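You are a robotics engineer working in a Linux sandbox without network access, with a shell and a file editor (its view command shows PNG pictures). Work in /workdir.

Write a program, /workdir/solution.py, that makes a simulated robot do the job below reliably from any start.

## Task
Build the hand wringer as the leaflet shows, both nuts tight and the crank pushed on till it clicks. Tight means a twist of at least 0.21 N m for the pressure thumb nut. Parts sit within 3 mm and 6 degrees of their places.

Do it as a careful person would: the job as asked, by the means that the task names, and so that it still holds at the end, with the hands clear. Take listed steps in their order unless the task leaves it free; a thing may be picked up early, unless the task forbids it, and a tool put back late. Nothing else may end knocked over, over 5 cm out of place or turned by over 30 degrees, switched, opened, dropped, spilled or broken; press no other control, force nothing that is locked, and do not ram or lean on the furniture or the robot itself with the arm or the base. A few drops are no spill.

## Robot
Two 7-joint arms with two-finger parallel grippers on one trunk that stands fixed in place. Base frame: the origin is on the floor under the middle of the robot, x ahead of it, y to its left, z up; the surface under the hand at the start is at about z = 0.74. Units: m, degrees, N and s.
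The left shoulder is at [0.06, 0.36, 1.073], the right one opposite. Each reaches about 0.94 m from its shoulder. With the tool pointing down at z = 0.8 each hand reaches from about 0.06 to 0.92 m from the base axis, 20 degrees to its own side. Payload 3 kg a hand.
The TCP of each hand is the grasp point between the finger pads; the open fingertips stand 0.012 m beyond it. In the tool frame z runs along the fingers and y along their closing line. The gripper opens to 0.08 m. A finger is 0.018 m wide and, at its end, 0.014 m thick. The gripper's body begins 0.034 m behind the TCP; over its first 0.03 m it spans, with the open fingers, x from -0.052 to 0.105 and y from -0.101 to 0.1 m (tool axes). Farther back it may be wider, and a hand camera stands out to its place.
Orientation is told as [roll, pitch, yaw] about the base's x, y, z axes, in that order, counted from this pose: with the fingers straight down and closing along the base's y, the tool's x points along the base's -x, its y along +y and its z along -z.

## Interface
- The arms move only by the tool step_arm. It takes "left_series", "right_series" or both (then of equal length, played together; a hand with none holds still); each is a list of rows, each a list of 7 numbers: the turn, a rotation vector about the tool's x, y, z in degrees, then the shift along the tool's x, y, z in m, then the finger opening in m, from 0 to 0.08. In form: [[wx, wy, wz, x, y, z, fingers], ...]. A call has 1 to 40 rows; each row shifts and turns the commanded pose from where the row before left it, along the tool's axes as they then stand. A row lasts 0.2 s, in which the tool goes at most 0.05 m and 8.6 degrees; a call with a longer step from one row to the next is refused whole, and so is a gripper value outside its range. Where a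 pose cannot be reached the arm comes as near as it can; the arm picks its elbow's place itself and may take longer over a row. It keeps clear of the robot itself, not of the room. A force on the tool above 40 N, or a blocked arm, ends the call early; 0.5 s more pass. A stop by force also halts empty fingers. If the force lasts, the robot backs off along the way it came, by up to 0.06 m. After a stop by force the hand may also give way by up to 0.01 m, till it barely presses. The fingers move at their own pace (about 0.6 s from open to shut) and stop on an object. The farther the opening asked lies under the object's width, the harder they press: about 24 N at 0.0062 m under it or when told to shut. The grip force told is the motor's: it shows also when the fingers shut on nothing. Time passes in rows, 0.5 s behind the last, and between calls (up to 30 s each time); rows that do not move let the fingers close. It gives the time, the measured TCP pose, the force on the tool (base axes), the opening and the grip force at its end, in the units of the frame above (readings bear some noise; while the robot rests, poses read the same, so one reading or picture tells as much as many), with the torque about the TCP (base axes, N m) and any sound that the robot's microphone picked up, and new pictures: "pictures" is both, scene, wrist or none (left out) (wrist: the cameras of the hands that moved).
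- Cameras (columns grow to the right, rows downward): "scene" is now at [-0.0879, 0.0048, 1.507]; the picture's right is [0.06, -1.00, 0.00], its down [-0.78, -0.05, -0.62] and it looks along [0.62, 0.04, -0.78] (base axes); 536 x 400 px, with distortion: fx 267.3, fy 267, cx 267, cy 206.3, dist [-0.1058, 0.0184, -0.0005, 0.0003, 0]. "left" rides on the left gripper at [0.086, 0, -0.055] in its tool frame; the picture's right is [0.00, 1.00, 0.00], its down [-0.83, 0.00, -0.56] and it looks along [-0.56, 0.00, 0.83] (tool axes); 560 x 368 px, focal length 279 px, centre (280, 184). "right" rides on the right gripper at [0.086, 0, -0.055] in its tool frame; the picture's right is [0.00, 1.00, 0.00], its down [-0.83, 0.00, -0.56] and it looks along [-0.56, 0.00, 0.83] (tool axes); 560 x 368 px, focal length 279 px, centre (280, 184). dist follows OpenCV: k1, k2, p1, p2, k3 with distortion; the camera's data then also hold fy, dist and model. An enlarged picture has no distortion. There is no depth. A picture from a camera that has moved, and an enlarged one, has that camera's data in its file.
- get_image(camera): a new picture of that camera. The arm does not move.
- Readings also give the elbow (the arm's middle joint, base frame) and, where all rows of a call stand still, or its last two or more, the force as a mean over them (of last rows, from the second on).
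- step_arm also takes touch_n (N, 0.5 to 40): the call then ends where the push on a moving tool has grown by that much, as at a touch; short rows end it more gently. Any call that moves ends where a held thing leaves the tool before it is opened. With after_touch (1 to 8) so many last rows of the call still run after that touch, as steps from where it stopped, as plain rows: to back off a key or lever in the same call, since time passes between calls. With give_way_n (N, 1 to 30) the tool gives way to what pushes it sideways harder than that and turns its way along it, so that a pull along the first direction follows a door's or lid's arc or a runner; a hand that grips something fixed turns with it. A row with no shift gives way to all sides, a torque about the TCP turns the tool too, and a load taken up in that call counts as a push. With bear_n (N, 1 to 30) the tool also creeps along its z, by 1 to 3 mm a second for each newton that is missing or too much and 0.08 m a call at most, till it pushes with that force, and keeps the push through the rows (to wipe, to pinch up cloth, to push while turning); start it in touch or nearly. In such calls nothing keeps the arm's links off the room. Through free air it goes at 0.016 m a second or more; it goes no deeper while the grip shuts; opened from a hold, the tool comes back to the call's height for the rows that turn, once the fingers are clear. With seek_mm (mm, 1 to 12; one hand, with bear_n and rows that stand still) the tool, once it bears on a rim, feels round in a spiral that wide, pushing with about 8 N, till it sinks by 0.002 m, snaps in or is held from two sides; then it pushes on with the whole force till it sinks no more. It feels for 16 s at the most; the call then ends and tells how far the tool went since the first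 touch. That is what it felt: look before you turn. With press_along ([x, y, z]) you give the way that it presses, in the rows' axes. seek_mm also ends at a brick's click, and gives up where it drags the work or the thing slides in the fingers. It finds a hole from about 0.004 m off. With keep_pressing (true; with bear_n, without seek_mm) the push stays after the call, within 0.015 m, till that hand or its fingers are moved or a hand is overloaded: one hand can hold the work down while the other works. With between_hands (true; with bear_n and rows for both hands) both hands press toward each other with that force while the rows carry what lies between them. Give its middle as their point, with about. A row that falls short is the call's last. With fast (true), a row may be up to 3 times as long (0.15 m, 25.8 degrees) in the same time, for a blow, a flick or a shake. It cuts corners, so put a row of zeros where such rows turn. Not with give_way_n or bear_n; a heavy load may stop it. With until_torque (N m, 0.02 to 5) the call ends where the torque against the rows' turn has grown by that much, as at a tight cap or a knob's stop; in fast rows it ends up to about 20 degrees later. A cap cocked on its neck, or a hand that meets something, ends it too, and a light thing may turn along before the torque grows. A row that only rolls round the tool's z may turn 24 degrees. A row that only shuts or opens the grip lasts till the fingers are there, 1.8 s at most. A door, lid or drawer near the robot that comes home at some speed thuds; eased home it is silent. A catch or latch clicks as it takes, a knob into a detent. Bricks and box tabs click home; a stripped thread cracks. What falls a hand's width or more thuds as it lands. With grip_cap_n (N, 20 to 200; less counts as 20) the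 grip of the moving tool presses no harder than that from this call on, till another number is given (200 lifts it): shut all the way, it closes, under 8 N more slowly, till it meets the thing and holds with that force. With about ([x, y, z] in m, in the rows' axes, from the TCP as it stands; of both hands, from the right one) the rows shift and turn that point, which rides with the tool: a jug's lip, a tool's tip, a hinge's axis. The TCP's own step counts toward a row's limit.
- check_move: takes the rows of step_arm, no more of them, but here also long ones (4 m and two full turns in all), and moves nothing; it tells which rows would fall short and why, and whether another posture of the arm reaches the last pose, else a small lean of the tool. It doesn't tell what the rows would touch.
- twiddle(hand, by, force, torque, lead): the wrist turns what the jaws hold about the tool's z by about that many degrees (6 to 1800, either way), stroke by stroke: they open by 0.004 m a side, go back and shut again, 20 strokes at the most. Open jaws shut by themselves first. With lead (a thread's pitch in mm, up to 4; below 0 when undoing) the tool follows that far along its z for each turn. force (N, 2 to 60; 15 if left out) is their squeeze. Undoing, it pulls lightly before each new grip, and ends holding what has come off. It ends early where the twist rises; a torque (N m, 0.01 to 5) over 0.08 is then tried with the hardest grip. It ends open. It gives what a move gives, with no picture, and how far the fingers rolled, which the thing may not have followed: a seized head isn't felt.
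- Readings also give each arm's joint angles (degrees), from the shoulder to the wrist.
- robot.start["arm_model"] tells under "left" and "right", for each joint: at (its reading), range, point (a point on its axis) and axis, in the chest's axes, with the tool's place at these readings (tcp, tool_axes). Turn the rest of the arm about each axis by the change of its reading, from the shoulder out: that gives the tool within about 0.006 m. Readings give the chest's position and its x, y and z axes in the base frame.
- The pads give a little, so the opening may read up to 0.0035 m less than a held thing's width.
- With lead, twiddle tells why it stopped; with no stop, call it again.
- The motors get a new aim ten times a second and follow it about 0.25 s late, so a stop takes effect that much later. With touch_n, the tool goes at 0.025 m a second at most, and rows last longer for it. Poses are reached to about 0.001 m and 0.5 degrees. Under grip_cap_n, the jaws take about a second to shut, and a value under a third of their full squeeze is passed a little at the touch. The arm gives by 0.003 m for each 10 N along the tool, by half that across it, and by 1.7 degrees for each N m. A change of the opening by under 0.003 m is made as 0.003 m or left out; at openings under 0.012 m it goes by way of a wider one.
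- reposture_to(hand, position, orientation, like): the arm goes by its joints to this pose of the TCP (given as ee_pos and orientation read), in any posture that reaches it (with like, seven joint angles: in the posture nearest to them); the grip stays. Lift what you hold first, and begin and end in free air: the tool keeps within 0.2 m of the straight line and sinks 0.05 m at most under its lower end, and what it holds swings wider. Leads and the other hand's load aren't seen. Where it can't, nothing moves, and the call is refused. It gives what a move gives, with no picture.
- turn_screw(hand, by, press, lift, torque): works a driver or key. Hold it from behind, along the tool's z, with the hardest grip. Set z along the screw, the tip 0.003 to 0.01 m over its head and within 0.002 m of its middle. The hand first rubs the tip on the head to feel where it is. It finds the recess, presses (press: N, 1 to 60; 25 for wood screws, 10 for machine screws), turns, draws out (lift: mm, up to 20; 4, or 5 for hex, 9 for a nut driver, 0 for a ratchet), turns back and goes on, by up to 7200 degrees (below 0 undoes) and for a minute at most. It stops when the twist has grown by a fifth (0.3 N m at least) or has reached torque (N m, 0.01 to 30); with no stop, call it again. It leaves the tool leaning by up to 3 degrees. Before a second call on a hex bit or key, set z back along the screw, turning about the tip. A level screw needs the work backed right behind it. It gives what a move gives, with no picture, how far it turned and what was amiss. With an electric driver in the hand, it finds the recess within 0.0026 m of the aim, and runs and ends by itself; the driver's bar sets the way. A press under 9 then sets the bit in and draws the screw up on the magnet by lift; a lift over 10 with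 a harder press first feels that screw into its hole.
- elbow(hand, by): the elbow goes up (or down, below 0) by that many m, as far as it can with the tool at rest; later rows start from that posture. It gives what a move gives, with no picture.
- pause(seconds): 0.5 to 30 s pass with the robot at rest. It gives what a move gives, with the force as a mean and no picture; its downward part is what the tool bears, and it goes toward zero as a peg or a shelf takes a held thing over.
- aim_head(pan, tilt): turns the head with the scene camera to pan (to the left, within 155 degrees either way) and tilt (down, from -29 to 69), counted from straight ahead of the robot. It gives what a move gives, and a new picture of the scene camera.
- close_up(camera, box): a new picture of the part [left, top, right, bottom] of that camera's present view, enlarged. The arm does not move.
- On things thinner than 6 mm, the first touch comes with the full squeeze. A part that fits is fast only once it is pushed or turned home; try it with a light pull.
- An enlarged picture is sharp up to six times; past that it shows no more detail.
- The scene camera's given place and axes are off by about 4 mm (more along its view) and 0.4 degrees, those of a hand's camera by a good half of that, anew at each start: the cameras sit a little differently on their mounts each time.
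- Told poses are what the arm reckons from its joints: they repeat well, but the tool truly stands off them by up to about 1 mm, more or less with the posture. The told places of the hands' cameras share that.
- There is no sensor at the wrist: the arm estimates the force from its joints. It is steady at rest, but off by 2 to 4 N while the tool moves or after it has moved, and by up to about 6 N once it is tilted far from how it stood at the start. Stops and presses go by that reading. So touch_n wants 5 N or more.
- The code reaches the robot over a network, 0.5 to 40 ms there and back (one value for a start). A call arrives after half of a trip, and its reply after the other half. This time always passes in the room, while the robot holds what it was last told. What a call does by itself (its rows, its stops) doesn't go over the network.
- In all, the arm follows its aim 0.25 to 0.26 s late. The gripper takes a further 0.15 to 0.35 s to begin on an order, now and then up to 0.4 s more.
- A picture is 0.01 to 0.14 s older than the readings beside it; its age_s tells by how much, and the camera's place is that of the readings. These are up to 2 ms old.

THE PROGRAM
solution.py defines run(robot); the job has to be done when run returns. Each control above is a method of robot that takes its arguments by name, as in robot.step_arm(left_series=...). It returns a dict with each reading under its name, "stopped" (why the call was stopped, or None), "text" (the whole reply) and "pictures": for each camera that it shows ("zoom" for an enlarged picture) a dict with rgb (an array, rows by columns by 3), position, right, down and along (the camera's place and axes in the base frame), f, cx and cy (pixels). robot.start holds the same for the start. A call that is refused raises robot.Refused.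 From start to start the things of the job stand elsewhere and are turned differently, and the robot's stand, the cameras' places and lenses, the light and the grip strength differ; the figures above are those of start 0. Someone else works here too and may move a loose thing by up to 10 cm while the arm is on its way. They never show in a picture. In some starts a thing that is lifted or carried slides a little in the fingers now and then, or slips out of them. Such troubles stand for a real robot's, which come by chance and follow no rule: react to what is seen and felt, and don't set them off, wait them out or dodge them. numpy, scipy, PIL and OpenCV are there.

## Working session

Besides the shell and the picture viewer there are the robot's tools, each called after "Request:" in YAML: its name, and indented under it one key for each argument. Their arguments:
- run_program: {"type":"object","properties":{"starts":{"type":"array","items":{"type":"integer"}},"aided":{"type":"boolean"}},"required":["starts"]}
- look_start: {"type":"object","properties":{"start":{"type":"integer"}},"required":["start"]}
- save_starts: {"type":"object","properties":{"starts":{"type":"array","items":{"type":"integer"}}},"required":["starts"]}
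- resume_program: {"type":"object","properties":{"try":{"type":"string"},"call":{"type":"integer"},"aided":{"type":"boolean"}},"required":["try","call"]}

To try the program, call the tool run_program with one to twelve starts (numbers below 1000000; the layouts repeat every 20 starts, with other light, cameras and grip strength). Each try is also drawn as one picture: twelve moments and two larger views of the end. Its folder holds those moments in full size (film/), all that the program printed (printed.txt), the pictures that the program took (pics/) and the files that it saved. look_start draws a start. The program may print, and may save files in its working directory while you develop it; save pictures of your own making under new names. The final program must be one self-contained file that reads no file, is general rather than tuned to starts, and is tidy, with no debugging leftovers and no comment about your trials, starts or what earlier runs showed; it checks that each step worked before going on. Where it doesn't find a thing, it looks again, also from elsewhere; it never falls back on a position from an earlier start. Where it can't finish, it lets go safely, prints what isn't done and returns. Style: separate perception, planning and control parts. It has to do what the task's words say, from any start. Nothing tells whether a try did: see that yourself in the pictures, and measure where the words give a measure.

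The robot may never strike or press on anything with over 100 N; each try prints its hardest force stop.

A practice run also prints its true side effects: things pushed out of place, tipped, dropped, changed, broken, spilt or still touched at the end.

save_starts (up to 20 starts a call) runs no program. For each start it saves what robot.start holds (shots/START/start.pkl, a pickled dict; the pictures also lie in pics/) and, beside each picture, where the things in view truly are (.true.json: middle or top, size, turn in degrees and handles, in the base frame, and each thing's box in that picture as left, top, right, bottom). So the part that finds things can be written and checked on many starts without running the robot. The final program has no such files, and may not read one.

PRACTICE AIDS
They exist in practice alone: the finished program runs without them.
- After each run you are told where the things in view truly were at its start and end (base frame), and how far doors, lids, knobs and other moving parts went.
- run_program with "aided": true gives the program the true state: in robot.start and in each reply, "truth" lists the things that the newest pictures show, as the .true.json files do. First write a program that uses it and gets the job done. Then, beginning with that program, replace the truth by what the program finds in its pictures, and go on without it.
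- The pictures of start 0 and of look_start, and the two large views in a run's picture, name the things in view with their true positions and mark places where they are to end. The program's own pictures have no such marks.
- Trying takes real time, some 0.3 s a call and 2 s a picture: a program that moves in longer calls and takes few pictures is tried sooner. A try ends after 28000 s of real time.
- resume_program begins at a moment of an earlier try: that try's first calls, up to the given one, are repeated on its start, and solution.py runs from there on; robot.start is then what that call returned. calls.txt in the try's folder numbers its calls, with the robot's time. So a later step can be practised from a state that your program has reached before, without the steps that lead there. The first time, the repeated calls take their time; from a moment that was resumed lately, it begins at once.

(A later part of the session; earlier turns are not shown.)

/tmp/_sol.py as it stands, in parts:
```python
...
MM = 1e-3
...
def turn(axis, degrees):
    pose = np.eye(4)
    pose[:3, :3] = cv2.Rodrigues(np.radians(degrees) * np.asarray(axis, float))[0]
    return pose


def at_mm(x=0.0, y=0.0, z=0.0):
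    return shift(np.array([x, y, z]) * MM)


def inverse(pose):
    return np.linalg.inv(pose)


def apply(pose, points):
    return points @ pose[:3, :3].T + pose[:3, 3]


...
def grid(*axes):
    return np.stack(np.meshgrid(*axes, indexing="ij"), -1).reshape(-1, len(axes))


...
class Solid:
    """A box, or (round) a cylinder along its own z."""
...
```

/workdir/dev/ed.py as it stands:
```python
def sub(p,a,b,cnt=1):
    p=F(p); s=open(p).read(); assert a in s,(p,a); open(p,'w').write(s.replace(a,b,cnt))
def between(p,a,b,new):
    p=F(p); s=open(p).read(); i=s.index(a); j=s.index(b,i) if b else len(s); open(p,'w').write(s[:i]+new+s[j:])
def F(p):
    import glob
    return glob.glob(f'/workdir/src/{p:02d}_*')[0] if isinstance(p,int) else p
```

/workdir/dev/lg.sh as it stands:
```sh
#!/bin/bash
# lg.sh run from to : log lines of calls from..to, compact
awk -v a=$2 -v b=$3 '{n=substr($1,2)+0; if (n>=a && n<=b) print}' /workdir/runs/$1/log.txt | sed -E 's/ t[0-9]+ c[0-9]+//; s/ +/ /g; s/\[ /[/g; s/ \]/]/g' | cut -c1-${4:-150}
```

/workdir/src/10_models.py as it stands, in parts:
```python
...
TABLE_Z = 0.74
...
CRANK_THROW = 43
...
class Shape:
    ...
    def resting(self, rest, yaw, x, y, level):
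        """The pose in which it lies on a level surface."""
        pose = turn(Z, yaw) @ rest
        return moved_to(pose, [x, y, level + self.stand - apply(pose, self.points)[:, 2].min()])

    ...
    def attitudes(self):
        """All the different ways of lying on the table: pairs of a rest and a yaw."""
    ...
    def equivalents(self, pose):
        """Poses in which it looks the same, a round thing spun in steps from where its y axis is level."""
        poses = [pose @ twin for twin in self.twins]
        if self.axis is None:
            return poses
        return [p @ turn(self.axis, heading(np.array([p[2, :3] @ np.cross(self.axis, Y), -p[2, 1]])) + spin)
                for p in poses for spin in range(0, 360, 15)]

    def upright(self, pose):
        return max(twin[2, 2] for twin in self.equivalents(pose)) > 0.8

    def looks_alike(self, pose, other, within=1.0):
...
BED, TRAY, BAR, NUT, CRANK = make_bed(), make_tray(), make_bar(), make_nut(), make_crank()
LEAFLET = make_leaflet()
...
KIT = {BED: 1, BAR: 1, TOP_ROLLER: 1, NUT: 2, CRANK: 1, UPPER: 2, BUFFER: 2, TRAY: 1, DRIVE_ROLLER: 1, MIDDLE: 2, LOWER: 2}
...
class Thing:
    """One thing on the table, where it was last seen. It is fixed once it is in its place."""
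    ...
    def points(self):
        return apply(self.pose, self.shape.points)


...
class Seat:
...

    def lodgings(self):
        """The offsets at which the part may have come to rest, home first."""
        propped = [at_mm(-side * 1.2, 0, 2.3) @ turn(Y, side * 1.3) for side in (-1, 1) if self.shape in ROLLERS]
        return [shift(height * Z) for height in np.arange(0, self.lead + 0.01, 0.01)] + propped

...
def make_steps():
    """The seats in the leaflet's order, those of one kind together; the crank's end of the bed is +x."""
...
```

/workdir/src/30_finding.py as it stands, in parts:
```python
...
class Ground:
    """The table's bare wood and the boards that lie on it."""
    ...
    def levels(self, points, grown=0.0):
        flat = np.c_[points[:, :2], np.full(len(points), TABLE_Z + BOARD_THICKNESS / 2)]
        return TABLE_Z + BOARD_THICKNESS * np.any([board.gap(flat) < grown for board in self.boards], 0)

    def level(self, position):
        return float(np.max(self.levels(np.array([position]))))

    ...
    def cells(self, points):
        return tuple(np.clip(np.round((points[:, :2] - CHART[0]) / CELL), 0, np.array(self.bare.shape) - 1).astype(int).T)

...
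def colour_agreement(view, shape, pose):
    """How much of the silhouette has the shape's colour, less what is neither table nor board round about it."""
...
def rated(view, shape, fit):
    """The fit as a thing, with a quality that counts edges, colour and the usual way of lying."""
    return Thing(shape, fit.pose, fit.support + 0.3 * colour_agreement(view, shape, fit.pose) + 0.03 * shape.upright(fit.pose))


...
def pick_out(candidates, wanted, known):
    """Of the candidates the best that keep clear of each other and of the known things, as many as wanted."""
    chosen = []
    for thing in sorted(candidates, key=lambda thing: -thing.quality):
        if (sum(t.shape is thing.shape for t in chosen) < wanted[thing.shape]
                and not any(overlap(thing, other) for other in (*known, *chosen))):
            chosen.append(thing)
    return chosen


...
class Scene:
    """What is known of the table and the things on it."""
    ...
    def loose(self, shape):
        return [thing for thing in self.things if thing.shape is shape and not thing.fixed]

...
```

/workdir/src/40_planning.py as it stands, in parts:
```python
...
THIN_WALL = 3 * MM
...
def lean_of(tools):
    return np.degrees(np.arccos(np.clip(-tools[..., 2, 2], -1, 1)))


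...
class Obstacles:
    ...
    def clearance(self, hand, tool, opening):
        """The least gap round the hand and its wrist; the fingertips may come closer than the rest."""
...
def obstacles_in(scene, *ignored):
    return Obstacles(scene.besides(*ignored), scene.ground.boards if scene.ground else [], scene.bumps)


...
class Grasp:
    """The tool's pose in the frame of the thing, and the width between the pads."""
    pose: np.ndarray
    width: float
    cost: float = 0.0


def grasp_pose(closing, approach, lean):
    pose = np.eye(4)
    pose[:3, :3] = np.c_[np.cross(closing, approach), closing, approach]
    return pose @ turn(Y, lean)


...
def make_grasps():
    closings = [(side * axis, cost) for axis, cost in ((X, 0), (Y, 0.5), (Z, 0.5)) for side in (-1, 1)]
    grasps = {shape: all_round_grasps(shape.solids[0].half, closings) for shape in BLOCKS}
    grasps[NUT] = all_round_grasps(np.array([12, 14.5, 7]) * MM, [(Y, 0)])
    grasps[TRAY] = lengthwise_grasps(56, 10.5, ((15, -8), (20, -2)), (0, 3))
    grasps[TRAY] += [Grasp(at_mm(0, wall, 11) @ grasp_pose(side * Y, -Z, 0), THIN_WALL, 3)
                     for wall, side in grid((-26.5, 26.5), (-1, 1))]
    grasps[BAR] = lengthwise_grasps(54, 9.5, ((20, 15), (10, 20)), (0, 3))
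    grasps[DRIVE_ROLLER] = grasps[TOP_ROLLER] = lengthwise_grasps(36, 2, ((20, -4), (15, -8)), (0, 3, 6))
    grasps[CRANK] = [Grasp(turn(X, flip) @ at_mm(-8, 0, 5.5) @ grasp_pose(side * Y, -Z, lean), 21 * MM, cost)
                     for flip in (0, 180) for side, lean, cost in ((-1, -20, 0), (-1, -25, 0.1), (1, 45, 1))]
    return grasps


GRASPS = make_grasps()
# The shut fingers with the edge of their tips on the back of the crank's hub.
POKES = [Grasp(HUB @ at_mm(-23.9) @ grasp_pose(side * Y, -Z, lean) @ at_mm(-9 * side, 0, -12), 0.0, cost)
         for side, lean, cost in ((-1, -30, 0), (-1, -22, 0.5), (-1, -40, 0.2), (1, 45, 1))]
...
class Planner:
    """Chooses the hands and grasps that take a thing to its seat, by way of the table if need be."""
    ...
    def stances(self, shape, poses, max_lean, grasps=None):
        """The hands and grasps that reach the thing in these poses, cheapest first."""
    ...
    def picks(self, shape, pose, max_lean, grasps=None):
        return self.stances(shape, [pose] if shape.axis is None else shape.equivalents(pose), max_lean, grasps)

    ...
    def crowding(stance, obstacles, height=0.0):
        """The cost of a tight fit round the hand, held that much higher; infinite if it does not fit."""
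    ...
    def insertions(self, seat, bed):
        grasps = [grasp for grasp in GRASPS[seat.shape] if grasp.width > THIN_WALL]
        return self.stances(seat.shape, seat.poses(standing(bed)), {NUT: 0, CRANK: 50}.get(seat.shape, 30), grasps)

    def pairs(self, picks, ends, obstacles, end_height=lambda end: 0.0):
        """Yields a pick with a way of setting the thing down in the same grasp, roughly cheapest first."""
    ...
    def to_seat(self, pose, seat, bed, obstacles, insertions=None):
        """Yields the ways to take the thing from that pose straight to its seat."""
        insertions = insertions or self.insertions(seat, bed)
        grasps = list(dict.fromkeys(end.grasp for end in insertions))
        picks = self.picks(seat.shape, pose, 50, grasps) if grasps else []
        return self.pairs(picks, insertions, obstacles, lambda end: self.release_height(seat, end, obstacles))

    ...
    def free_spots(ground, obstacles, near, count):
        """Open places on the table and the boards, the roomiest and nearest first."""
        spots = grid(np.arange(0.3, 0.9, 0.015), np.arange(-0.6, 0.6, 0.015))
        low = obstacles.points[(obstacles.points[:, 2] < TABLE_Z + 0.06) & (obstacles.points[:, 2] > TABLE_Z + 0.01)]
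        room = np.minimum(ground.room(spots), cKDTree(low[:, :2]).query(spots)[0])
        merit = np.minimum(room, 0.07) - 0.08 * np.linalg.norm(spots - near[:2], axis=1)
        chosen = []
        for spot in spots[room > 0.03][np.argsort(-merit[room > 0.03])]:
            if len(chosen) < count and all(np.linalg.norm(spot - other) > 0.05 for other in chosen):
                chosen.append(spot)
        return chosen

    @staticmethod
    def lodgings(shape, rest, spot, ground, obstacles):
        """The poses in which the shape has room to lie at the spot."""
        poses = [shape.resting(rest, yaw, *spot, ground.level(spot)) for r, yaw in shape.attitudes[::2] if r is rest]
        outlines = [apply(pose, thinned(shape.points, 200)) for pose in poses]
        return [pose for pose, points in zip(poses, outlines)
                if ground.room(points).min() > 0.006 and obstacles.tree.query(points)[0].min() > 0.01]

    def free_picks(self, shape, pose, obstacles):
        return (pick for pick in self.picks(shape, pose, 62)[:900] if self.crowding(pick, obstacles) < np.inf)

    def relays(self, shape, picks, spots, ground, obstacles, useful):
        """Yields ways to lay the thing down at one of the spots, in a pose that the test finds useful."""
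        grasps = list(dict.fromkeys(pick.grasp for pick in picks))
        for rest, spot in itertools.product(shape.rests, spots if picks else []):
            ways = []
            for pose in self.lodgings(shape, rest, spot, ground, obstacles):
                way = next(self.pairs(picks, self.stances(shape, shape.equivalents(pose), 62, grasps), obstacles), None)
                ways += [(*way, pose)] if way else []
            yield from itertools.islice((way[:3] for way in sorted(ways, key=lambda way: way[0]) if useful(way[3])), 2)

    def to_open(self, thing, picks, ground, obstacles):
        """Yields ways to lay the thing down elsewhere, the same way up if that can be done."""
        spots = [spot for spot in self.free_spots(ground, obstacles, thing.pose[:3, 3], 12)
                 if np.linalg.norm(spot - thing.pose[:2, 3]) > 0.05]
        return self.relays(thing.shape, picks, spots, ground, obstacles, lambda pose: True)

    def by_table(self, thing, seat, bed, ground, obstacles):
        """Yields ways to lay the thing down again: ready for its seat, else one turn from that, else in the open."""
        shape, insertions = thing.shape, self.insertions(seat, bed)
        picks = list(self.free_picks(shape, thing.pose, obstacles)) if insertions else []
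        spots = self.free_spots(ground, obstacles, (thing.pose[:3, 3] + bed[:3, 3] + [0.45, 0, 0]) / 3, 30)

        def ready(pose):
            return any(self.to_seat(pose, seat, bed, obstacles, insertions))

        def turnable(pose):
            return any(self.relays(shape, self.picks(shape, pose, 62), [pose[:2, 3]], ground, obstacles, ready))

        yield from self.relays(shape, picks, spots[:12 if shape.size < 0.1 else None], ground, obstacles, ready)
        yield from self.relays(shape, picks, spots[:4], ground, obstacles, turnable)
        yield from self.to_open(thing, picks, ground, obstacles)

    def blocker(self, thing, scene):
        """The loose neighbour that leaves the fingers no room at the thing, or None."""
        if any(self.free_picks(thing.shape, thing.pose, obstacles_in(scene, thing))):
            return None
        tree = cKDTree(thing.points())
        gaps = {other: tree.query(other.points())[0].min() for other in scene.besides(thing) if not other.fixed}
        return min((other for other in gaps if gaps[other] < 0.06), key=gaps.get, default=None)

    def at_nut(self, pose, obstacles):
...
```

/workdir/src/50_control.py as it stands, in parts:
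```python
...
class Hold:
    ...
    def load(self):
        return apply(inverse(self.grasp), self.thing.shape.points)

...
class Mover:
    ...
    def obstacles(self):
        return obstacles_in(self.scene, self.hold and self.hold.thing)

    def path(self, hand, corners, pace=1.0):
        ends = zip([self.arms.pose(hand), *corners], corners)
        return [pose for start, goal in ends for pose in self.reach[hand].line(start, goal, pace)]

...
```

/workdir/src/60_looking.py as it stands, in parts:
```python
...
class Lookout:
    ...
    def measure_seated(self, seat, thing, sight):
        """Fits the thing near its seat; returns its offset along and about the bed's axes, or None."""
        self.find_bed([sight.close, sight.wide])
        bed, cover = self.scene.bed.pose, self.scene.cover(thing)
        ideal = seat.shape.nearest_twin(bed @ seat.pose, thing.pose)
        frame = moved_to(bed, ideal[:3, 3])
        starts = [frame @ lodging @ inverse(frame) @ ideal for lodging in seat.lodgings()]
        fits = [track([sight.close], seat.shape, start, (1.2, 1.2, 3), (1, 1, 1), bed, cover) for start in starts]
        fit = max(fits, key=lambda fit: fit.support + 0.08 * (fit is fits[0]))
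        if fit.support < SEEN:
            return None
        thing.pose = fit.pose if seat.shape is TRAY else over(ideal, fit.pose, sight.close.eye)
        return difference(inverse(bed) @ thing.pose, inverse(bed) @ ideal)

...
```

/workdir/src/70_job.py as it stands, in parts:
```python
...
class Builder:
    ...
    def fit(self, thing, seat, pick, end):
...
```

```bash
cd /workdir && dev/lg.sh 022_start45 647 2000 150 | grep -vE "wrist|measure_hold|confirm|creep free|find_bed|held|grip force" | head -70
```

```text
[669] k001 stock thunu:1.12 cracr:1.08 missing []
[675] k002 recognise thunu -> thunu q=0.82 [419.02 143.88 747.18] d [-1.59 -2.05 0.18 179.97 -0.1 -0.03] flat
[675] NOWAY advance
[675] NOWAY relay
[675] TROUBLE in advance : no grasp takes the thumb nut where it has to go
[675] recover None
[683] k003 recognise thunu -> thunu q=0.86 [418.98 143.98 747.28] d [-0.04 0.1 0.1 0. 0.01 -0.] flat
[683] NOWAY advance
[683] NOWAY relay
[683] TROUBLE in advance : no grasp takes the thumb nut where it has to go
[683] recover None
[691] k004 recognise thunu -> thunu q=0.85 [418.54 144.18 747.21] d [-0.44 0.2 -0.07 0. -0.02 0.] flat
[691] NOWAY advance
[691] NOWAY relay
[691] TROUBLE in advance : no grasp takes the thumb nut where it has to go
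[691] recover None
[699] k005 recognise thunu -> thunu q=0.87 [418.63 144.05 747.16] d [0.09 -0.13 -0.06 -0. 0.02 -0.] flat
[699] NOWAY advance
[699] NOWAY relay
[699] TROUBLE in advance : no grasp takes the thumb nut where it has to go
[699] recover None
[707] k006 recognise thunu -> thunu q=0.86 [419. 143.95 747.28] d [0.37 -0.09 0.12 -0.01 0.01 0.] flat
[707] NOWAY advance
[707] NOWAY relay
[707] TROUBLE in advance : no grasp takes the thumb nut where it has to go
[707] recover None
[715] k007 recognise thunu -> thunu q=0.87 [419. 144.17 747.24] d [-0. 0.22 -0.04 0.01 -0. -0.] flat
[715] NOWAY advance
[715] NOWAY relay
[715] TROUBLE in advance : no grasp takes the thumb nut where it has to go
[715] recover None
[723] k008 recognise thunu -> thunu q=0.86 [418.81 143.83 747.18] d [-0.19 -0.34 -0.06 -0. -0.01 0.] flat
[723] NOWAY advance
[723] NOWAY relay
[723] TROUBLE in advance : no grasp takes the thumb nut where it has to go
[723] recover None
[731] k009 recognise thunu -> thunu q=0.86 [418.93 144.14 747.21] d [0.12 0.31 0.03 0.01 -0.01 0.] flat
[731] NOWAY advance
[731] NOWAY relay
[731] TROUBLE in advance : no grasp takes the thumb nut where it has to go
[731] recover None
[739] k010 recognise thunu -> thunu q=0.84 [418.87 143.94 747.22] d [-0.06 -0.19 0.01 -0.01 0.01 -0.] flat
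[739] NOWAY advance
[739] NOWAY relay
[739] TROUBLE in advance : no grasp takes the thumb nut where it has to go
[739] recover None
[747] k011 recognise thunu -> thunu q=0.85 [418.84 143.88 747.22] d [-0.03 -0.06 -0. 0.01 -0. -0.] flat
[747] NOWAY advance
[747] NOWAY relay
[747] TROUBLE in advance : no grasp takes the thumb nut where it has to go
[747] recover None
[755] k012 recognise thunu -> thunu q=0.86 [418.78 143.99 747.2] d [-0.06 0.1 -0.01 -0. 0.01 -0.] flat
[755] NOWAY advance
[755] NOWAY relay
[755] TROUBLE in advance : no grasp takes the thumb nut where it has to go
[755] recover None
[763] k013 recognise thunu -> thunu q=0.86 [418.89 144.11 747.24] d [0.11 0.12 0.04 -0.01 0.01 -0.] flat
[763] NOWAY advance
[763] NOWAY relay
[763] TROUBLE in advance : no grasp takes the thumb nut where it has to go
[763] recover None
[771] k014 recognise thunu -> thunu q=0.85 [418.83 144.13 747.24] d [-0.05 0.02 -0.01 0. -0. 0.] flat
[771] NOWAY advance
[771] NOWAY relay
[771] TROUBLE in advance : no grasp takes the thumb nut where it has to go
[771] recover None
[779] k015 recognise thunu -> thunu q=0.83 [418.93 144.3 747.28] d [0.09 0.18 0.04 0. -0.01 0.] flat
[779] NOWAY advance
[779] NOWAY relay
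[779] TROUBLE in advance : no grasp takes the thumb nut where it has to go
```

```bash
cd /workdir && cat dev/lib.py | head -40; cat dev/t_plan.py; cat > dev/st.py <<'EOF'
exec(open('/workdir/dev/lib.py').read())
SH={s.name:s for s in list(KIT)+[LEAFLET]}
def load_state(run, call):
    S=pickle.load(open(f'/workdir/runs/{run}/state{int(call):04d}.pkl','rb')); sc=Scene()
    sc.things=[Thing(SH[n],p,q,f) for n,p,q,f in S['things']]; sc.bed=next(t for t in sc.things if t.shape is BED)
    sc.ground=Ground.__new__(Ground); sc.ground.table=S['ground'][0]; sc.ground.bare=S['ground'][1].astype(np.float32); sc.ground.boards=[Solid(*b) for b in S['ground'][2]]
    seats=[s for st in make_steps() for s in st]
    for seat,i in zip(seats,S['parts']): seat.part=None if i is None else sc.things[i]
    return sc,seats,Planner([0,0,1.0728])
EOF
cat > /tmp/t.py <<'EOF'
exec(open('/workdir/dev/st.py').read())
sc,seats,P=load_state('022_start45',678)
n=sc.loose(NUT)[0]; ob=obstacles_in(sc,n)
pk=P.picks(NUT,n.pose,62); print(len(pk))
fp=list(P.free_picks(NUT,n.pose,ob)); print(len(fp), sorted({round(float(lean_of(p.tool))) for p in fp}))
print(sorted({round(float(lean_of(p.tool))) for p in pk}), sorted({round(float(lean_of(p.tool))) for p in pk[:900]}))
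for p in pk[:3]: print(p.tool[:3,3], lean_of(p.tool), ob.clearance(p.hand,p.tool,0.036))
EOF
ls runs/022_start45 | grep state | head -3; python /tmp/t.py
```

```text
import glob,pickle,sys,os,time
_src=''.join(open(f).read() for f in sorted(glob.glob('/workdir/src/*.py')))
open('/tmp/_sol.py','w').write(_src)
exec(compile(_src,'/tmp/_sol.py','exec'))
np.set_printoptions(precision=2,suppress=True,linewidth=170)
R0_=np.diag([-1.,1,-1])
_al=unit(np.array([-0.562,0,0.827])); _M=shift([0.086,0,-0.055]); _M[:3,:3]=np.c_[Y,np.cross(_al,Y),_al]
def oldview(f,opening=0.08,mount=np.eye(4),tint=None):
    p=pickle.load(open(f,'rb')) if isinstance(f,str) else f
    cam=shift(p['position']); cam[:3,:3]=Rotation.from_matrix(np.c_[p['right'],p['down'],p['along']]).as_matrix()
    tool=cam@inverse(_M)
    rgb=p['rgb'].astype(np.float32)
    v=View(rgb,(p['f'],p['cx'],p['cy']),cam@mount,[s.placed(tool) for s in fingers(opening)],wood_tint(rgb) if tint is None else tint)
    v.tool=tool; v.truth=p.get('truth'); v.nominal=cam; v.raw=p
    return v
def overlay(view,items,zoom=2,crop=True,others=(),rot=True,pad=25,maxw=800):
    allp=[view.project(visible_outline(view,s,p,others)[0]) for s,p in items]
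    a=np.vstack(allp) if allp else np.zeros((0,2))
    lo,hi=np.array([0,0]),view.extent
    if crop and len(a): lo=np.clip(a.min(0)-pad,0,None).astype(int); hi=np.minimum(a.max(0)+pad,view.extent).astype(int)
    zoom=min(zoom,maxw/max(hi-lo))
    im=cv2.resize((255*(view.rgb[lo[1]:hi[1],lo[0]:hi[0],::-1]/255)**0.75).clip(0,255).astype(np.uint8),None,fx=zoom,fy=zoom,interpolation=cv2.INTER_CUBIC)
    for u in (a-lo+0.5)*zoom-0.5: cv2.circle(im,tuple(np.round(u*16).astype(int)),14,(255,255,0),-1,cv2.LINE_AA,4)
    return np.ascontiguousarray(im[::-1,::-1]) if rot else im
def sheet(ims,out,width=1600):
    rows=[[]]
    for i in ims:
        if sum(j.shape[1] for j in rows[-1])+i.shape[1]>width and rows[-1]: rows.append([])
        rows[-1].append(i)
    W=max(sum(j.shape[1] for j in r) for r in rows)
    S=np.zeros((sum(max(j.shape[0] for j in r) for r in rows),W,3),np.uint8);y=0
    for r in rows:
        x=0
        for j in r: S[y:y+j.shape[0],x:x+j.shape[1]]=j;x+=j.shape[1]
        y+=max(j.shape[0] for j in r)
    cv2.imwrite(out,S)
def mmdeg(d): return np.r_[d[:3]*1e3,np.degrees(d[3:])]
NAMES={'wringer bed':BED,'lower bearing block':LOWER,'middle bearing block':MIDDLE,'top bearing block':UPPER,'rubber buffer':BUFFER,'drip tray':TRAY,'cream drive roller':DRIVE_ROLLER,'red top roller':TOP_ROLLER,'top bar':BAR,'pressure thumb nut':NUT,'crank':CRANK}
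WANT={BED:1,LOWER:2,MIDDLE:2,UPPER:2,BUFFER:2,TRAY:1,DRIVE_ROLLER:1,TOP_ROLLER:1,BAR:1,NUT:2,CRANK:1}
def truth_of(s):
exec(open('/workdir/dev/lib.py').read())
SH={s.name:s for s in [*KIT,LEAFLET]}
def scene_of(l):
    d=pickle.load(open(f'/tmp/scene{l}.pkl','rb')); sc=Scene()
    sc.things=[Thing(SH[n],p,q,fixed=SH[n] in (BED,LEAFLET)) for n,p,q in d['things']]
    for t in sc.things:
        f=levelled(t.shape,t.pose) if t.shape is not LEAFLET else None
        if f is not None: t.pose=f
    sc.bed=[t for t in sc.things if t.shape is BED][0]; sc.bed.pose=BED.resting(np.eye(4),heading(sc.bed.pose[:3,0]),*sc.bed.pose[:2,3],TABLE_Z)
    g=Ground.__new__(Ground); g.boards=[Solid(*b) for b in d['boards']]; g.table=d['table']; g.bare=d['wood']; sc.ground=g
    return sc
RELAY='r' in sys.argv
for l in map(int,[a for a in sys.argv[1:] if a!='r']):
    sc=scene_of(l); pl=Planner([0,0,1.0728]); st=make_steps(); seats=[s for x in st for s in x]; t0=time.time()
    sc.bed.pose=pl.crank_end(seats,sc); o=f'{l} yaw {heading(sc.bed.pose[:3,0]):.0f} ({time.time()-t0:.1f}s)'
    for step in st:
        for _ in range(6):
            op=[s for s in step if s.part is None]
            if not op or not sc.loose(step[0].shape): break
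            seat,th,pick=pl.assign(op,sc.loose(step[0].shape),sc); ob=obstacles_in(sc,th)
            vp=next(pl.viewpoints(th,sc.cover(th),obstacles_in(sc),[pick.hand] if pick else HANDS,32,pick and pick.tool),None)
            w=next(pl.to_seat(th.pose,seat,sc.bed.pose,ob),None); n=th.shape.name.split()[0][:3]
            if w: o+=f' {n}:{w[1].hand[0]}{w[0]:.1f}'+(f'[{lean_of(w[1].tool):.0f}>{lean_of(w[2].tool):.0f} h{1e3*pl.release_height(seat,w[2],ob):.0f}]' if n=='low' else '')+('' if vp else '(noview)'); th.pose=w[2].pose; th.fixed=True; seat.part=th
            else:
                ins=pl.insertions(seat,sc.bed.pose); pk=pl.picks(th.shape,th.pose,60,list(dict.fromkeys(e.grasp for e in ins))); allp=pl.picks(th.shape,th.pose,62)
                lift=lambda e: raised(e.tool,pl.release_height(seat,e,ob))
                cl=lambda ss,f: {h:round(1e3*max([ob.clearance(s.hand,f(s),s.grasp.width+.007) for s in ss if s.hand==h][:40],default=-1),1) for h in HANDS}
                if 'v' in os.environ.get('V',''): print(l,th.shape.name,th.pose[:3,3],'zaxis',th.pose[:3,2],'ends',len(ins),cl(ins,lift),'picks',len(pk),cl(pk,lambda s:s.tool),'all',len(allp),cl(allp,lambda s:s.tool))
                t1=time.time(); w=next(pl.by_table(th,seat,sc.bed.pose,sc.ground,ob),None) if RELAY else None
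                o+=f' {n}:RELAY({time.time()-t1:.0f}s)'+(f'{w[1].hand[0]}{w[0]:.1f}[{lean_of(w[1].tool):.0f}>{lean_of(w[2].tool):.0f}]' if w else 'FAIL')
                if not w: th.pose=sc.bed.pose@seat.pose; th.fixed=True; seat.part=th
                else: th.pose=w[2].pose
    print(o,f'{time.time()-t0:.0f}s')
state0647.pkl
state0678.pkl
state0686.pkl
2066
613 [0, 5, 10, 15, 20, 25, 30]
[0, 5, 10, 15, 20, 25, 30, 35, 40, 45, 50, 55] [0, 5, 10, 15, 20, 25, 30, 35]
[0.42 0.14 0.75] 0.038622216626580594 0.004655357630129307
[0.42 0.14 0.75] 0.038622216626580594 0.004658930753273225
[0.42 0.14 0.75] 0.038622216626580594 0.004653132547540571
```

```bash
cd /workdir && cat > /tmp/p.py <<'EOF'
exec(open('/workdir/dev/ed.py').read())
between(40, "    def free_picks(self", "    def relays(self", '''    def free_picks(self, shape, pose, obstacles):
        """Yields the best pick with room round it for each hand and grasp."""
        served = set()
        for pick in self.picks(shape, pose, 62):
            if (pick.hand, pick.grasp) not in served and self.crowding(pick, obstacles) < np.inf:
                served.add((pick.hand, pick.grasp))
                yield pick

''')
sub(40, '''        poses = [shape.resting(rest, yaw, *spot, ground.level(spot)) for r, yaw in shape.attitudes[::2] if r is rest]
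''', '''        poses = [shape.resting(rest, yaw, *spot, ground.level(spot)) for r, yaw in shape.attitudes if r is rest][::2]
''')
sub(10, "    def lodgings(self):", "    def perches(self):")
sub(60, "starts = [frame @ lodging @ inverse(frame) @ ideal for lodging in seat.lodgings()]", "starts = [frame @ perch @ inverse(frame) @ ideal for perch in seat.perches()]")
EOF
python /tmp/p.py; cat > dev/t_drop.py <<'EOF'
# t_drop.py seed n : random drop poses, planner only
exec(open('/workdir/dev/st.py').read())
rng=np.random.default_rng(int(sys.argv[1])); only=sys.argv[3:]
runs=[os.path.basename(d) for d in sorted(glob.glob('/workdir/runs/015_*')) if not d.endswith(('45','51'))]
for it in range(int(sys.argv[2])):
    while True:
        run=rng.choice(runs); f=rng.choice(glob.glob(f'/workdir/runs/{run}/state*.pkl')); sc,seats,P=load_state(run,f[-8:-4])
        seat=next((s for s in seats if s.part is None),None)
        if seat and sc.loose(seat.shape) and (not only or any(o in seat.shape.name for o in only)): break
    sh=seat.shape; th=sc.loose(sh)[0]; ob=obstacles_in(sc,th)
    for k in range(200):
        ri=rng.integers(len(sh.rests)); xy=th.pose[:2,3]+(sc.bed.pose[:2,3]-th.pose[:2,3])*rng.uniform(0,.8)+rng.normal(0,.05,2)
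        pose=sh.resting(sh.rests[ri],rng.uniform(0,360),*xy,sc.ground.level(xy)); pts=apply(pose,sh.points)
        if ob.tree.query(pts)[0].min()>0.003 and np.ptp(sc.ground.levels(pts))==0 and sc.ground.table[sc.ground.cells(pts)].all(): break
    th.pose=pose; o=f'{run[-2:]} {sh.name[:10]} rest{ri} at {xy.round(2)} gap {ob.tree.query(pts)[0].min()*1e3:.0f}:'; t0=time.time()
    for k in range(6):
        ob=obstacles_in(sc,th); empty=[s for s in seats if s.shape is sh and s.part is None]
        w=next((w for s in empty for w in itertools.islice(P.to_seat(th.pose,s,sc.bed.pose,ob),1)),None)
        if w: o+=f' seat[{lean_of(w[1].tool):.0f}>{lean_of(w[2].tool):.0f}]'; break
        b=P.blocker(th,sc)
        if b:
            ob=obstacles_in(sc,b); w=next(P.to_open(b,list(P.free_picks(b.shape,b.pose,ob)),sc.ground,ob),None); o+=f' aside({b.shape.name[:6]})'
            if not w: o+='FAIL'; break
            b.pose=w[2].pose; continue
        w=next(P.by_table(th,seat,sc.bed.pose,sc.ground,ob),None)
        if not w: o+=' FAIL'; break
        o+=f' {w[1].hand[0]}[{lean_of(w[1].tool):.0f}>{lean_of(w[2].tool):.0f}]'; th.pose=w[2].pose
    else: o+=' LOOP'
    print(o,f'{time.time()-t0:.0f}s',flush=True)
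EOF
(timeout 500 python dev/t_drop.py 1 12 nut > /tmp/a.txt &  timeout 500 python dev/t_drop.py 2 40 > /tmp/b.txt; wait); cat /tmp/a.txt /tmp/b.txt
```

```text
52 thumb nut rest2 at [0.66 0.14] gap 20: l[0>0] l[0>0] l[0>0] l[5>5] l[0>0] l[5>5] LOOP 295s
44 thumb nut rest2 at [0.46 0.06] gap 3: l[55>35] r[35>55] seat[0>0] 92s
50 thumb nut rest0 at [ 0.86 -0.04] gap 6: r[25>25] seat[0>0] 3s
52 lower bear rest0 at [0.4  0.07] gap 15: seat[0>0] 0s
44 middle bea rest0 at [0.51 0.  ] gap 9: seat[0>0] 1s
44 crank rest1 at [ 0.5  -0.01] gap 17: FAIL 0s
52 drip tray rest0 at [0.43 0.04] gap 23: seat[15>15] 0s
48 crank rest0 at [ 0.45 -0.05] gap 39: FAIL 0s
44 crank rest0 at [ 0.54 -0.05] gap 9: seat[20>20] 0s
42 crank rest1 at [ 0.73 -0.14] gap 7: FAIL 0s
42 rubber buf rest2 at [0.65 0.15] gap 43: l[35>55] seat[10>10] 4s
53 crank rest0 at [ 0.41 -0.18] gap 4: seat[45>45] 0s
41 crank rest0 at [0.71 0.14] gap 7: FAIL 0s
50 top bearin rest0 at [0.61 0.2 ] gap 31: seat[0>0] 0s
50 top bearin rest2 at [0.71 0.24] gap 11: l[0>0] l[35>55] seat[0>0] 88s
41 crank rest0 at [0.66 0.03] gap 23: FAIL 0s
44 rubber buf rest1 at [0.4  0.17] gap 43: l[50>40] r[35>55] seat[0>0] 118s
50 red top ro rest0 at [0.84 0.3 ] gap 4: seat[15>15] 1s
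48 crank rest1 at [ 0.61 -0.09] gap 3: seat[25>25] 0s
42 rubber buf rest1 at [0.76 0.14] gap 29: l[5>5] l[10>10] l[50>40] r[35>55] seat[15>15] 171s
50 top bar rest0 at [0.63 0.15] gap 1: FAIL 0s
52 crank rest1 at [ 0.63 -0.03] gap 5: FAIL 0s
42 lower bear rest2 at [ 0.75 -0.06] gap 40: r[10>10] l[30>60] seat[0>0] 17s
44 cream driv rest0 at [ 0.54 -0.05] gap 9: seat[15>15] 0s
50 lower bear rest0 at [0.58 0.09] gap 11: seat[0>0] 0s
42 drip tray rest0 at [ 0.73 -0.09] gap 3: seat[15>15] 0s
50 top bar rest0 at [0.64 0.22] gap 5: FAIL 0s
52 crank rest0 at [ 0.58 -0.05] gap 34: FAIL 0s
48 crank rest0 at [ 0.48 -0.09] gap 41: seat[45>45] 0s
48 crank rest0 at [ 0.51 -0.08] gap 4: FAIL 0s
48 lower bear rest0 at [0.45 0.05] gap 36: seat[0>0] 0s
41 thumb nut rest2 at [0.42 0.4 ] gap 22: r[55>35] l[35>55] seat[0>0] 54s
49 top bearin rest2 at [0.54 0.3 ] gap 4: r[60>30] seat[0>0] 6s
```

```bash
cd /workdir && grep -c "def perches" src/10_models.py && cat > /tmp/p.py <<'EOF'
exec(open('/workdir/dev/ed.py').read())
sub(10, '''    def upright(self, pose):
        return max(twin[2, 2] for twin in self.equivalents(pose)) > 0.8
''', '''    def tumbles(self, pose):
        """The quarter turns that would bring it the right way up."""
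        return round(1 - max(twin[2, 2] for twin in self.equivalents(pose)))
''')
sub(30, "    return Thing(shape, fit.pose, fit.support + 0.3 * colour_agreement(view, shape, fit.pose) + 0.03 * shape.upright(fit.pose))", '''    quality = fit.support + 0.3 * colour_agreement(view, shape, fit.pose) + 0.03 * (shape.tumbles(fit.pose) == 0)
    return Thing(shape, fit.pose, quality)''')
sub(40, '''    """The tool's pose in the frame of the thing, and the width between the pads."""
    pose: np.ndarray
    width: float
    cost: float = 0.0
''', '''    """The tool's pose in the frame of the thing, and the width between the pads; a makeshift only moves it about."""
    pose: np.ndarray
    width: float
    cost: float = 0.0
    makeshift: bool = False
''')
sub(40, "grasp_pose(side * Y, -Z, 0), THIN_WALL, 3)", "grasp_pose(side * Y, -Z, 0), THIN_WALL, 3, True)")
sub(40, '''(1, 45, 1))]
    return grasps''', '''(1, 45, 1))]
    for flip, side in grid((0, 180), (-1, 1)):
        grasps[CRANK] += [Grasp(turn(X, flip) @ at_mm(-8, 0, 5.5) @ grasp_pose(side * Y, -Z, lean), 21 * MM, 1, True)
                          for lean in (-40, -20, 0, 20, 40)]
        on_arm = at_mm(-26.6, -CRANK_THROW / 2) @ turn(X, flip) @ at_mm(z=4.5) @ grasp_pose(side * X, -Z, 0)
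        grasps[CRANK].append(Grasp(on_arm, 5.8 * MM, 2, True))
    return grasps''')
sub(40, "if grasp.width > THIN_WALL]", "if not grasp.makeshift]")
between(40, "        low = obstacles.points[(obstacles.points[:, 2] < TABLE_Z + 0.06)", "        chosen = []", '''        low, tall = (cKDTree(obstacles.points[obstacles.points[:, 2] > TABLE_Z + height, :2]) for height in (0.01, 0.06))
        room = np.minimum(ground.room(spots), low.query(spots)[0])
        merit = np.minimum(room, 0.07) + 0.25 * np.minimum(tall.query(spots)[0], 0.15)
        merit -= 0.08 * np.linalg.norm(spots - near[:2], axis=1)
''')
between(40, "    def relays(self", "    def to_open", '''    def relays(self, shape, picks, spots, ground, obstacles, useful=lambda pose: True):
        """Yields ways to lay the thing down at one of the spots, in a pose that the test finds useful."""
        grasps = list(dict.fromkeys(pick.grasp for pick in picks))
        for rest, spot in itertools.product(shape.rests, spots if picks else []):
            ways = []
            for pose in filter(useful, self.lodgings(shape, rest, spot, ground, obstacles)):
                ends = self.stances(shape, shape.equivalents(pose), 62, grasps)
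                ways += itertools.islice(self.pairs(picks, ends, obstacles), 1)
            yield from sorted(ways, key=lambda way: way[0])[:3]

''')
sub(40, "ground, obstacles, lambda pose: True)\n\n    def by_table", "ground, obstacles)\n\n    def by_table")
between(40, "    def by_table(self", "    def blocker", '''    def by_table(self, thing, seat, bed, ground, obstacles):
        """Yields ways to lay the thing down again: ready for its seat, else nearer to that, else in the open."""
        shape, insertions = thing.shape, self.insertions(seat, bed)
        tumbles = shape.tumbles(thing.pose)
        picks = list(self.free_picks(shape, thing.pose, obstacles)) if insertions else []
        spots = self.free_spots(ground, obstacles, (thing.pose[:3, 3] + bed[:3, 3] + [0.45, 0, 0]) / 3, 30)

        def ready(pose):
            return any(self.to_seat(pose, seat, bed, obstacles, insertions))

        def better(pose):
            return shape.tumbles(pose) < tumbles or ready(pose)

        def promising(way):
            pose = way[2].pose
            return any(self.relays(shape, self.picks(shape, pose, 62), [pose[:2, 3]], ground, obstacles, better))

        if tumbles < 2 or shape is CRANK:
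            yield from self.relays(shape, picks, spots[:12 if shape.size < 0.1 else None], ground, obstacles, ready)
        yield from self.relays(shape, picks, spots[:12], ground, obstacles, lambda pose: shape.tumbles(pose) < tumbles)
        yield from filter(promising, self.relays(shape, picks, spots[:6], ground, obstacles))
        yield from self.to_open(thing, picks, ground, obstacles)

''')
EOF
python /tmp/p.py; grep -n "upright" src/*.py; (timeout 520 python dev/t_drop.py 1 12 nut > /tmp/a.txt &  timeout 520 python dev/t_drop.py 2 40 > /tmp/b.txt; wait); cat /tmp/a.txt; grep -v ": seat" /tmp/b.txt; wc -l /tmp/b.txt
```

```text
1
52 thumb nut rest2 at [0.66 0.14] gap 20: l[5>5] r[55>35] l[35>55] seat[0>0] 27s
44 thumb nut rest2 at [0.46 0.06] gap 3: l[55>35] r[0>0] r[35>55] seat[0>0] 40s
50 thumb nut rest0 at [ 0.86 -0.04] gap 6: r[25>25] seat[0>0] 3s
53 thumb nut rest1 at [ 0.32 -0.04] gap 39: l[0>0] r[35>55] seat[0>0] 17s
52 thumb nut rest1 at [0.66 0.13] gap 13: l[21>15] r[35>55] seat[0>0] 20s
42 thumb nut rest2 at [0.57 0.14] gap 22: r[55>35] r[0>0] l[35>55] seat[0>0] 27s
50 thumb nut rest1 at [0.8  0.02] gap 61: r[15>0] l[35>55] seat[0>0] 16s
41 thumb nut rest0 at [0.49 0.33] gap 23: seat[0>0] 1s
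50 thumb nut rest1 at [0.54 0.06] gap 37: l[29>25] l[0>0] l[0>0] l[0>0] l[0>0] l[0>0] LOOP 173s
49 thumb nut rest0 at [ 0.58 -0.01] gap 39: seat[0>0] 1s
50 thumb nut rest2 at [ 0.73 -0.  ] gap 23: r[55>35] l[15>0] l[35>55] seat[0>0] 24s
49 thumb nut rest0 at [ 0.5  -0.36] gap 22: seat[0>0] 0s
44 crank rest1 at [ 0.5  -0.01] gap 17: r[0>0] seat[20>20] 2s
48 crank rest0 at [ 0.45 -0.05] gap 39: r[20>20] seat[45>45] 1s
42 crank rest1 at [ 0.73 -0.14] gap 7: r[0>0] seat[20>20] 2s
42 rubber buf rest2 at [0.65 0.15] gap 43: l[35>55] seat[10>10] 5s
41 crank rest0 at [0.71 0.14] gap 7: FAIL 0s
50 top bearin rest2 at [0.71 0.24] gap 11: l[0>0] l[35>55] seat[0>0] 21s
41 crank rest0 at [0.66 0.03] gap 23: l[0>0] seat[45>45] 0s
44 rubber buf rest1 at [0.4  0.17] gap 43: l[50>40] r[35>55] seat[0>0] 26s
42 rubber buf rest1 at [0.76 0.14] gap 29: l[0>0] r[30>60] r[35>55] seat[5>5] 61s
50 top bar rest0 at [0.63 0.15] gap 1: FAIL 0s
52 crank rest1 at [ 0.63 -0.03] gap 5: r[0>0] seat[20>20] 2s
42 lower bear rest2 at [ 0.75 -0.06] gap 40: r[5>5] l[30>60] seat[0>0] 10s
50 top bar rest0 at [0.64 0.22] gap 5: FAIL 0s
52 crank rest0 at [ 0.58 -0.05] gap 34: r[20>20] seat[45>45] 0s
48 crank rest0 at [ 0.51 -0.08] gap 4: FAIL 0s
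41 thumb nut rest2 at [0.42 0.4 ] gap 22: r[55>35] l[35>55] seat[0>0] 3s
49 top bearin rest2 at [0.54 0.3 ] gap 4: r[60>30] seat[0>0] 9s
53 middle bea rest1 at [0.49 0.07] gap 19: l[0>0] l[55>35] seat[0>0] 15s
50 thumb nut rest2 at [0.6  0.18] gap 51: l[55>35] l[0>0] l[0>0] l[0>0] l[0>0] l[0>0] LOOP 140s
48 thumb nut rest1 at [ 0.44 -0.09] gap 56: r[0>0] l[35>55] seat[0>0] 11s
41 top bar rest0 at [0.54 0.24] gap 3: FAIL 0s
42 rubber buf rest1 at [0.68 0.15] gap 31: l[5>5] r[50>40] r[35>55] seat[5>5] 52s
52 lower bear rest1 at [ 0.54 -0.06] gap 24: r[0>0] r[30>60] seat[5>5] 14s
44 top bearin rest2 at [ 0.54 -0.02] gap 10: r[5>5] r[0>0] l[40>50] seat[0>0] 45s
49 top bar rest0 at [0.57 0.23] gap 6: FAIL 0s
40 /tmp/b.txt
```

```bash
cd /workdir; wc -l src/*; ls runs | tail -30
```

```text
   176 src/00_geometry.py
   299 src/10_models.py
   306 src/20_vision.py
   305 src/30_finding.py
   433 src/40_planning.py
   288 src/50_control.py
   187 src/60_looking.py
   340 src/70_job.py
  2334 total
013_start43
013_start44
013_start45
013_start46
013_start47
014_start40
014_start41
014_start42
014_start43
014_start44
014_start45
014_start46
014_start47
015_start41
015_start42
015_start44
015_start45
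015_start48
015_start49
015_start50
015_start51
015_start52
015_start53
016_start42
017_start42
018_start42
019_start42
020_start52
021_start52
022_start45
```

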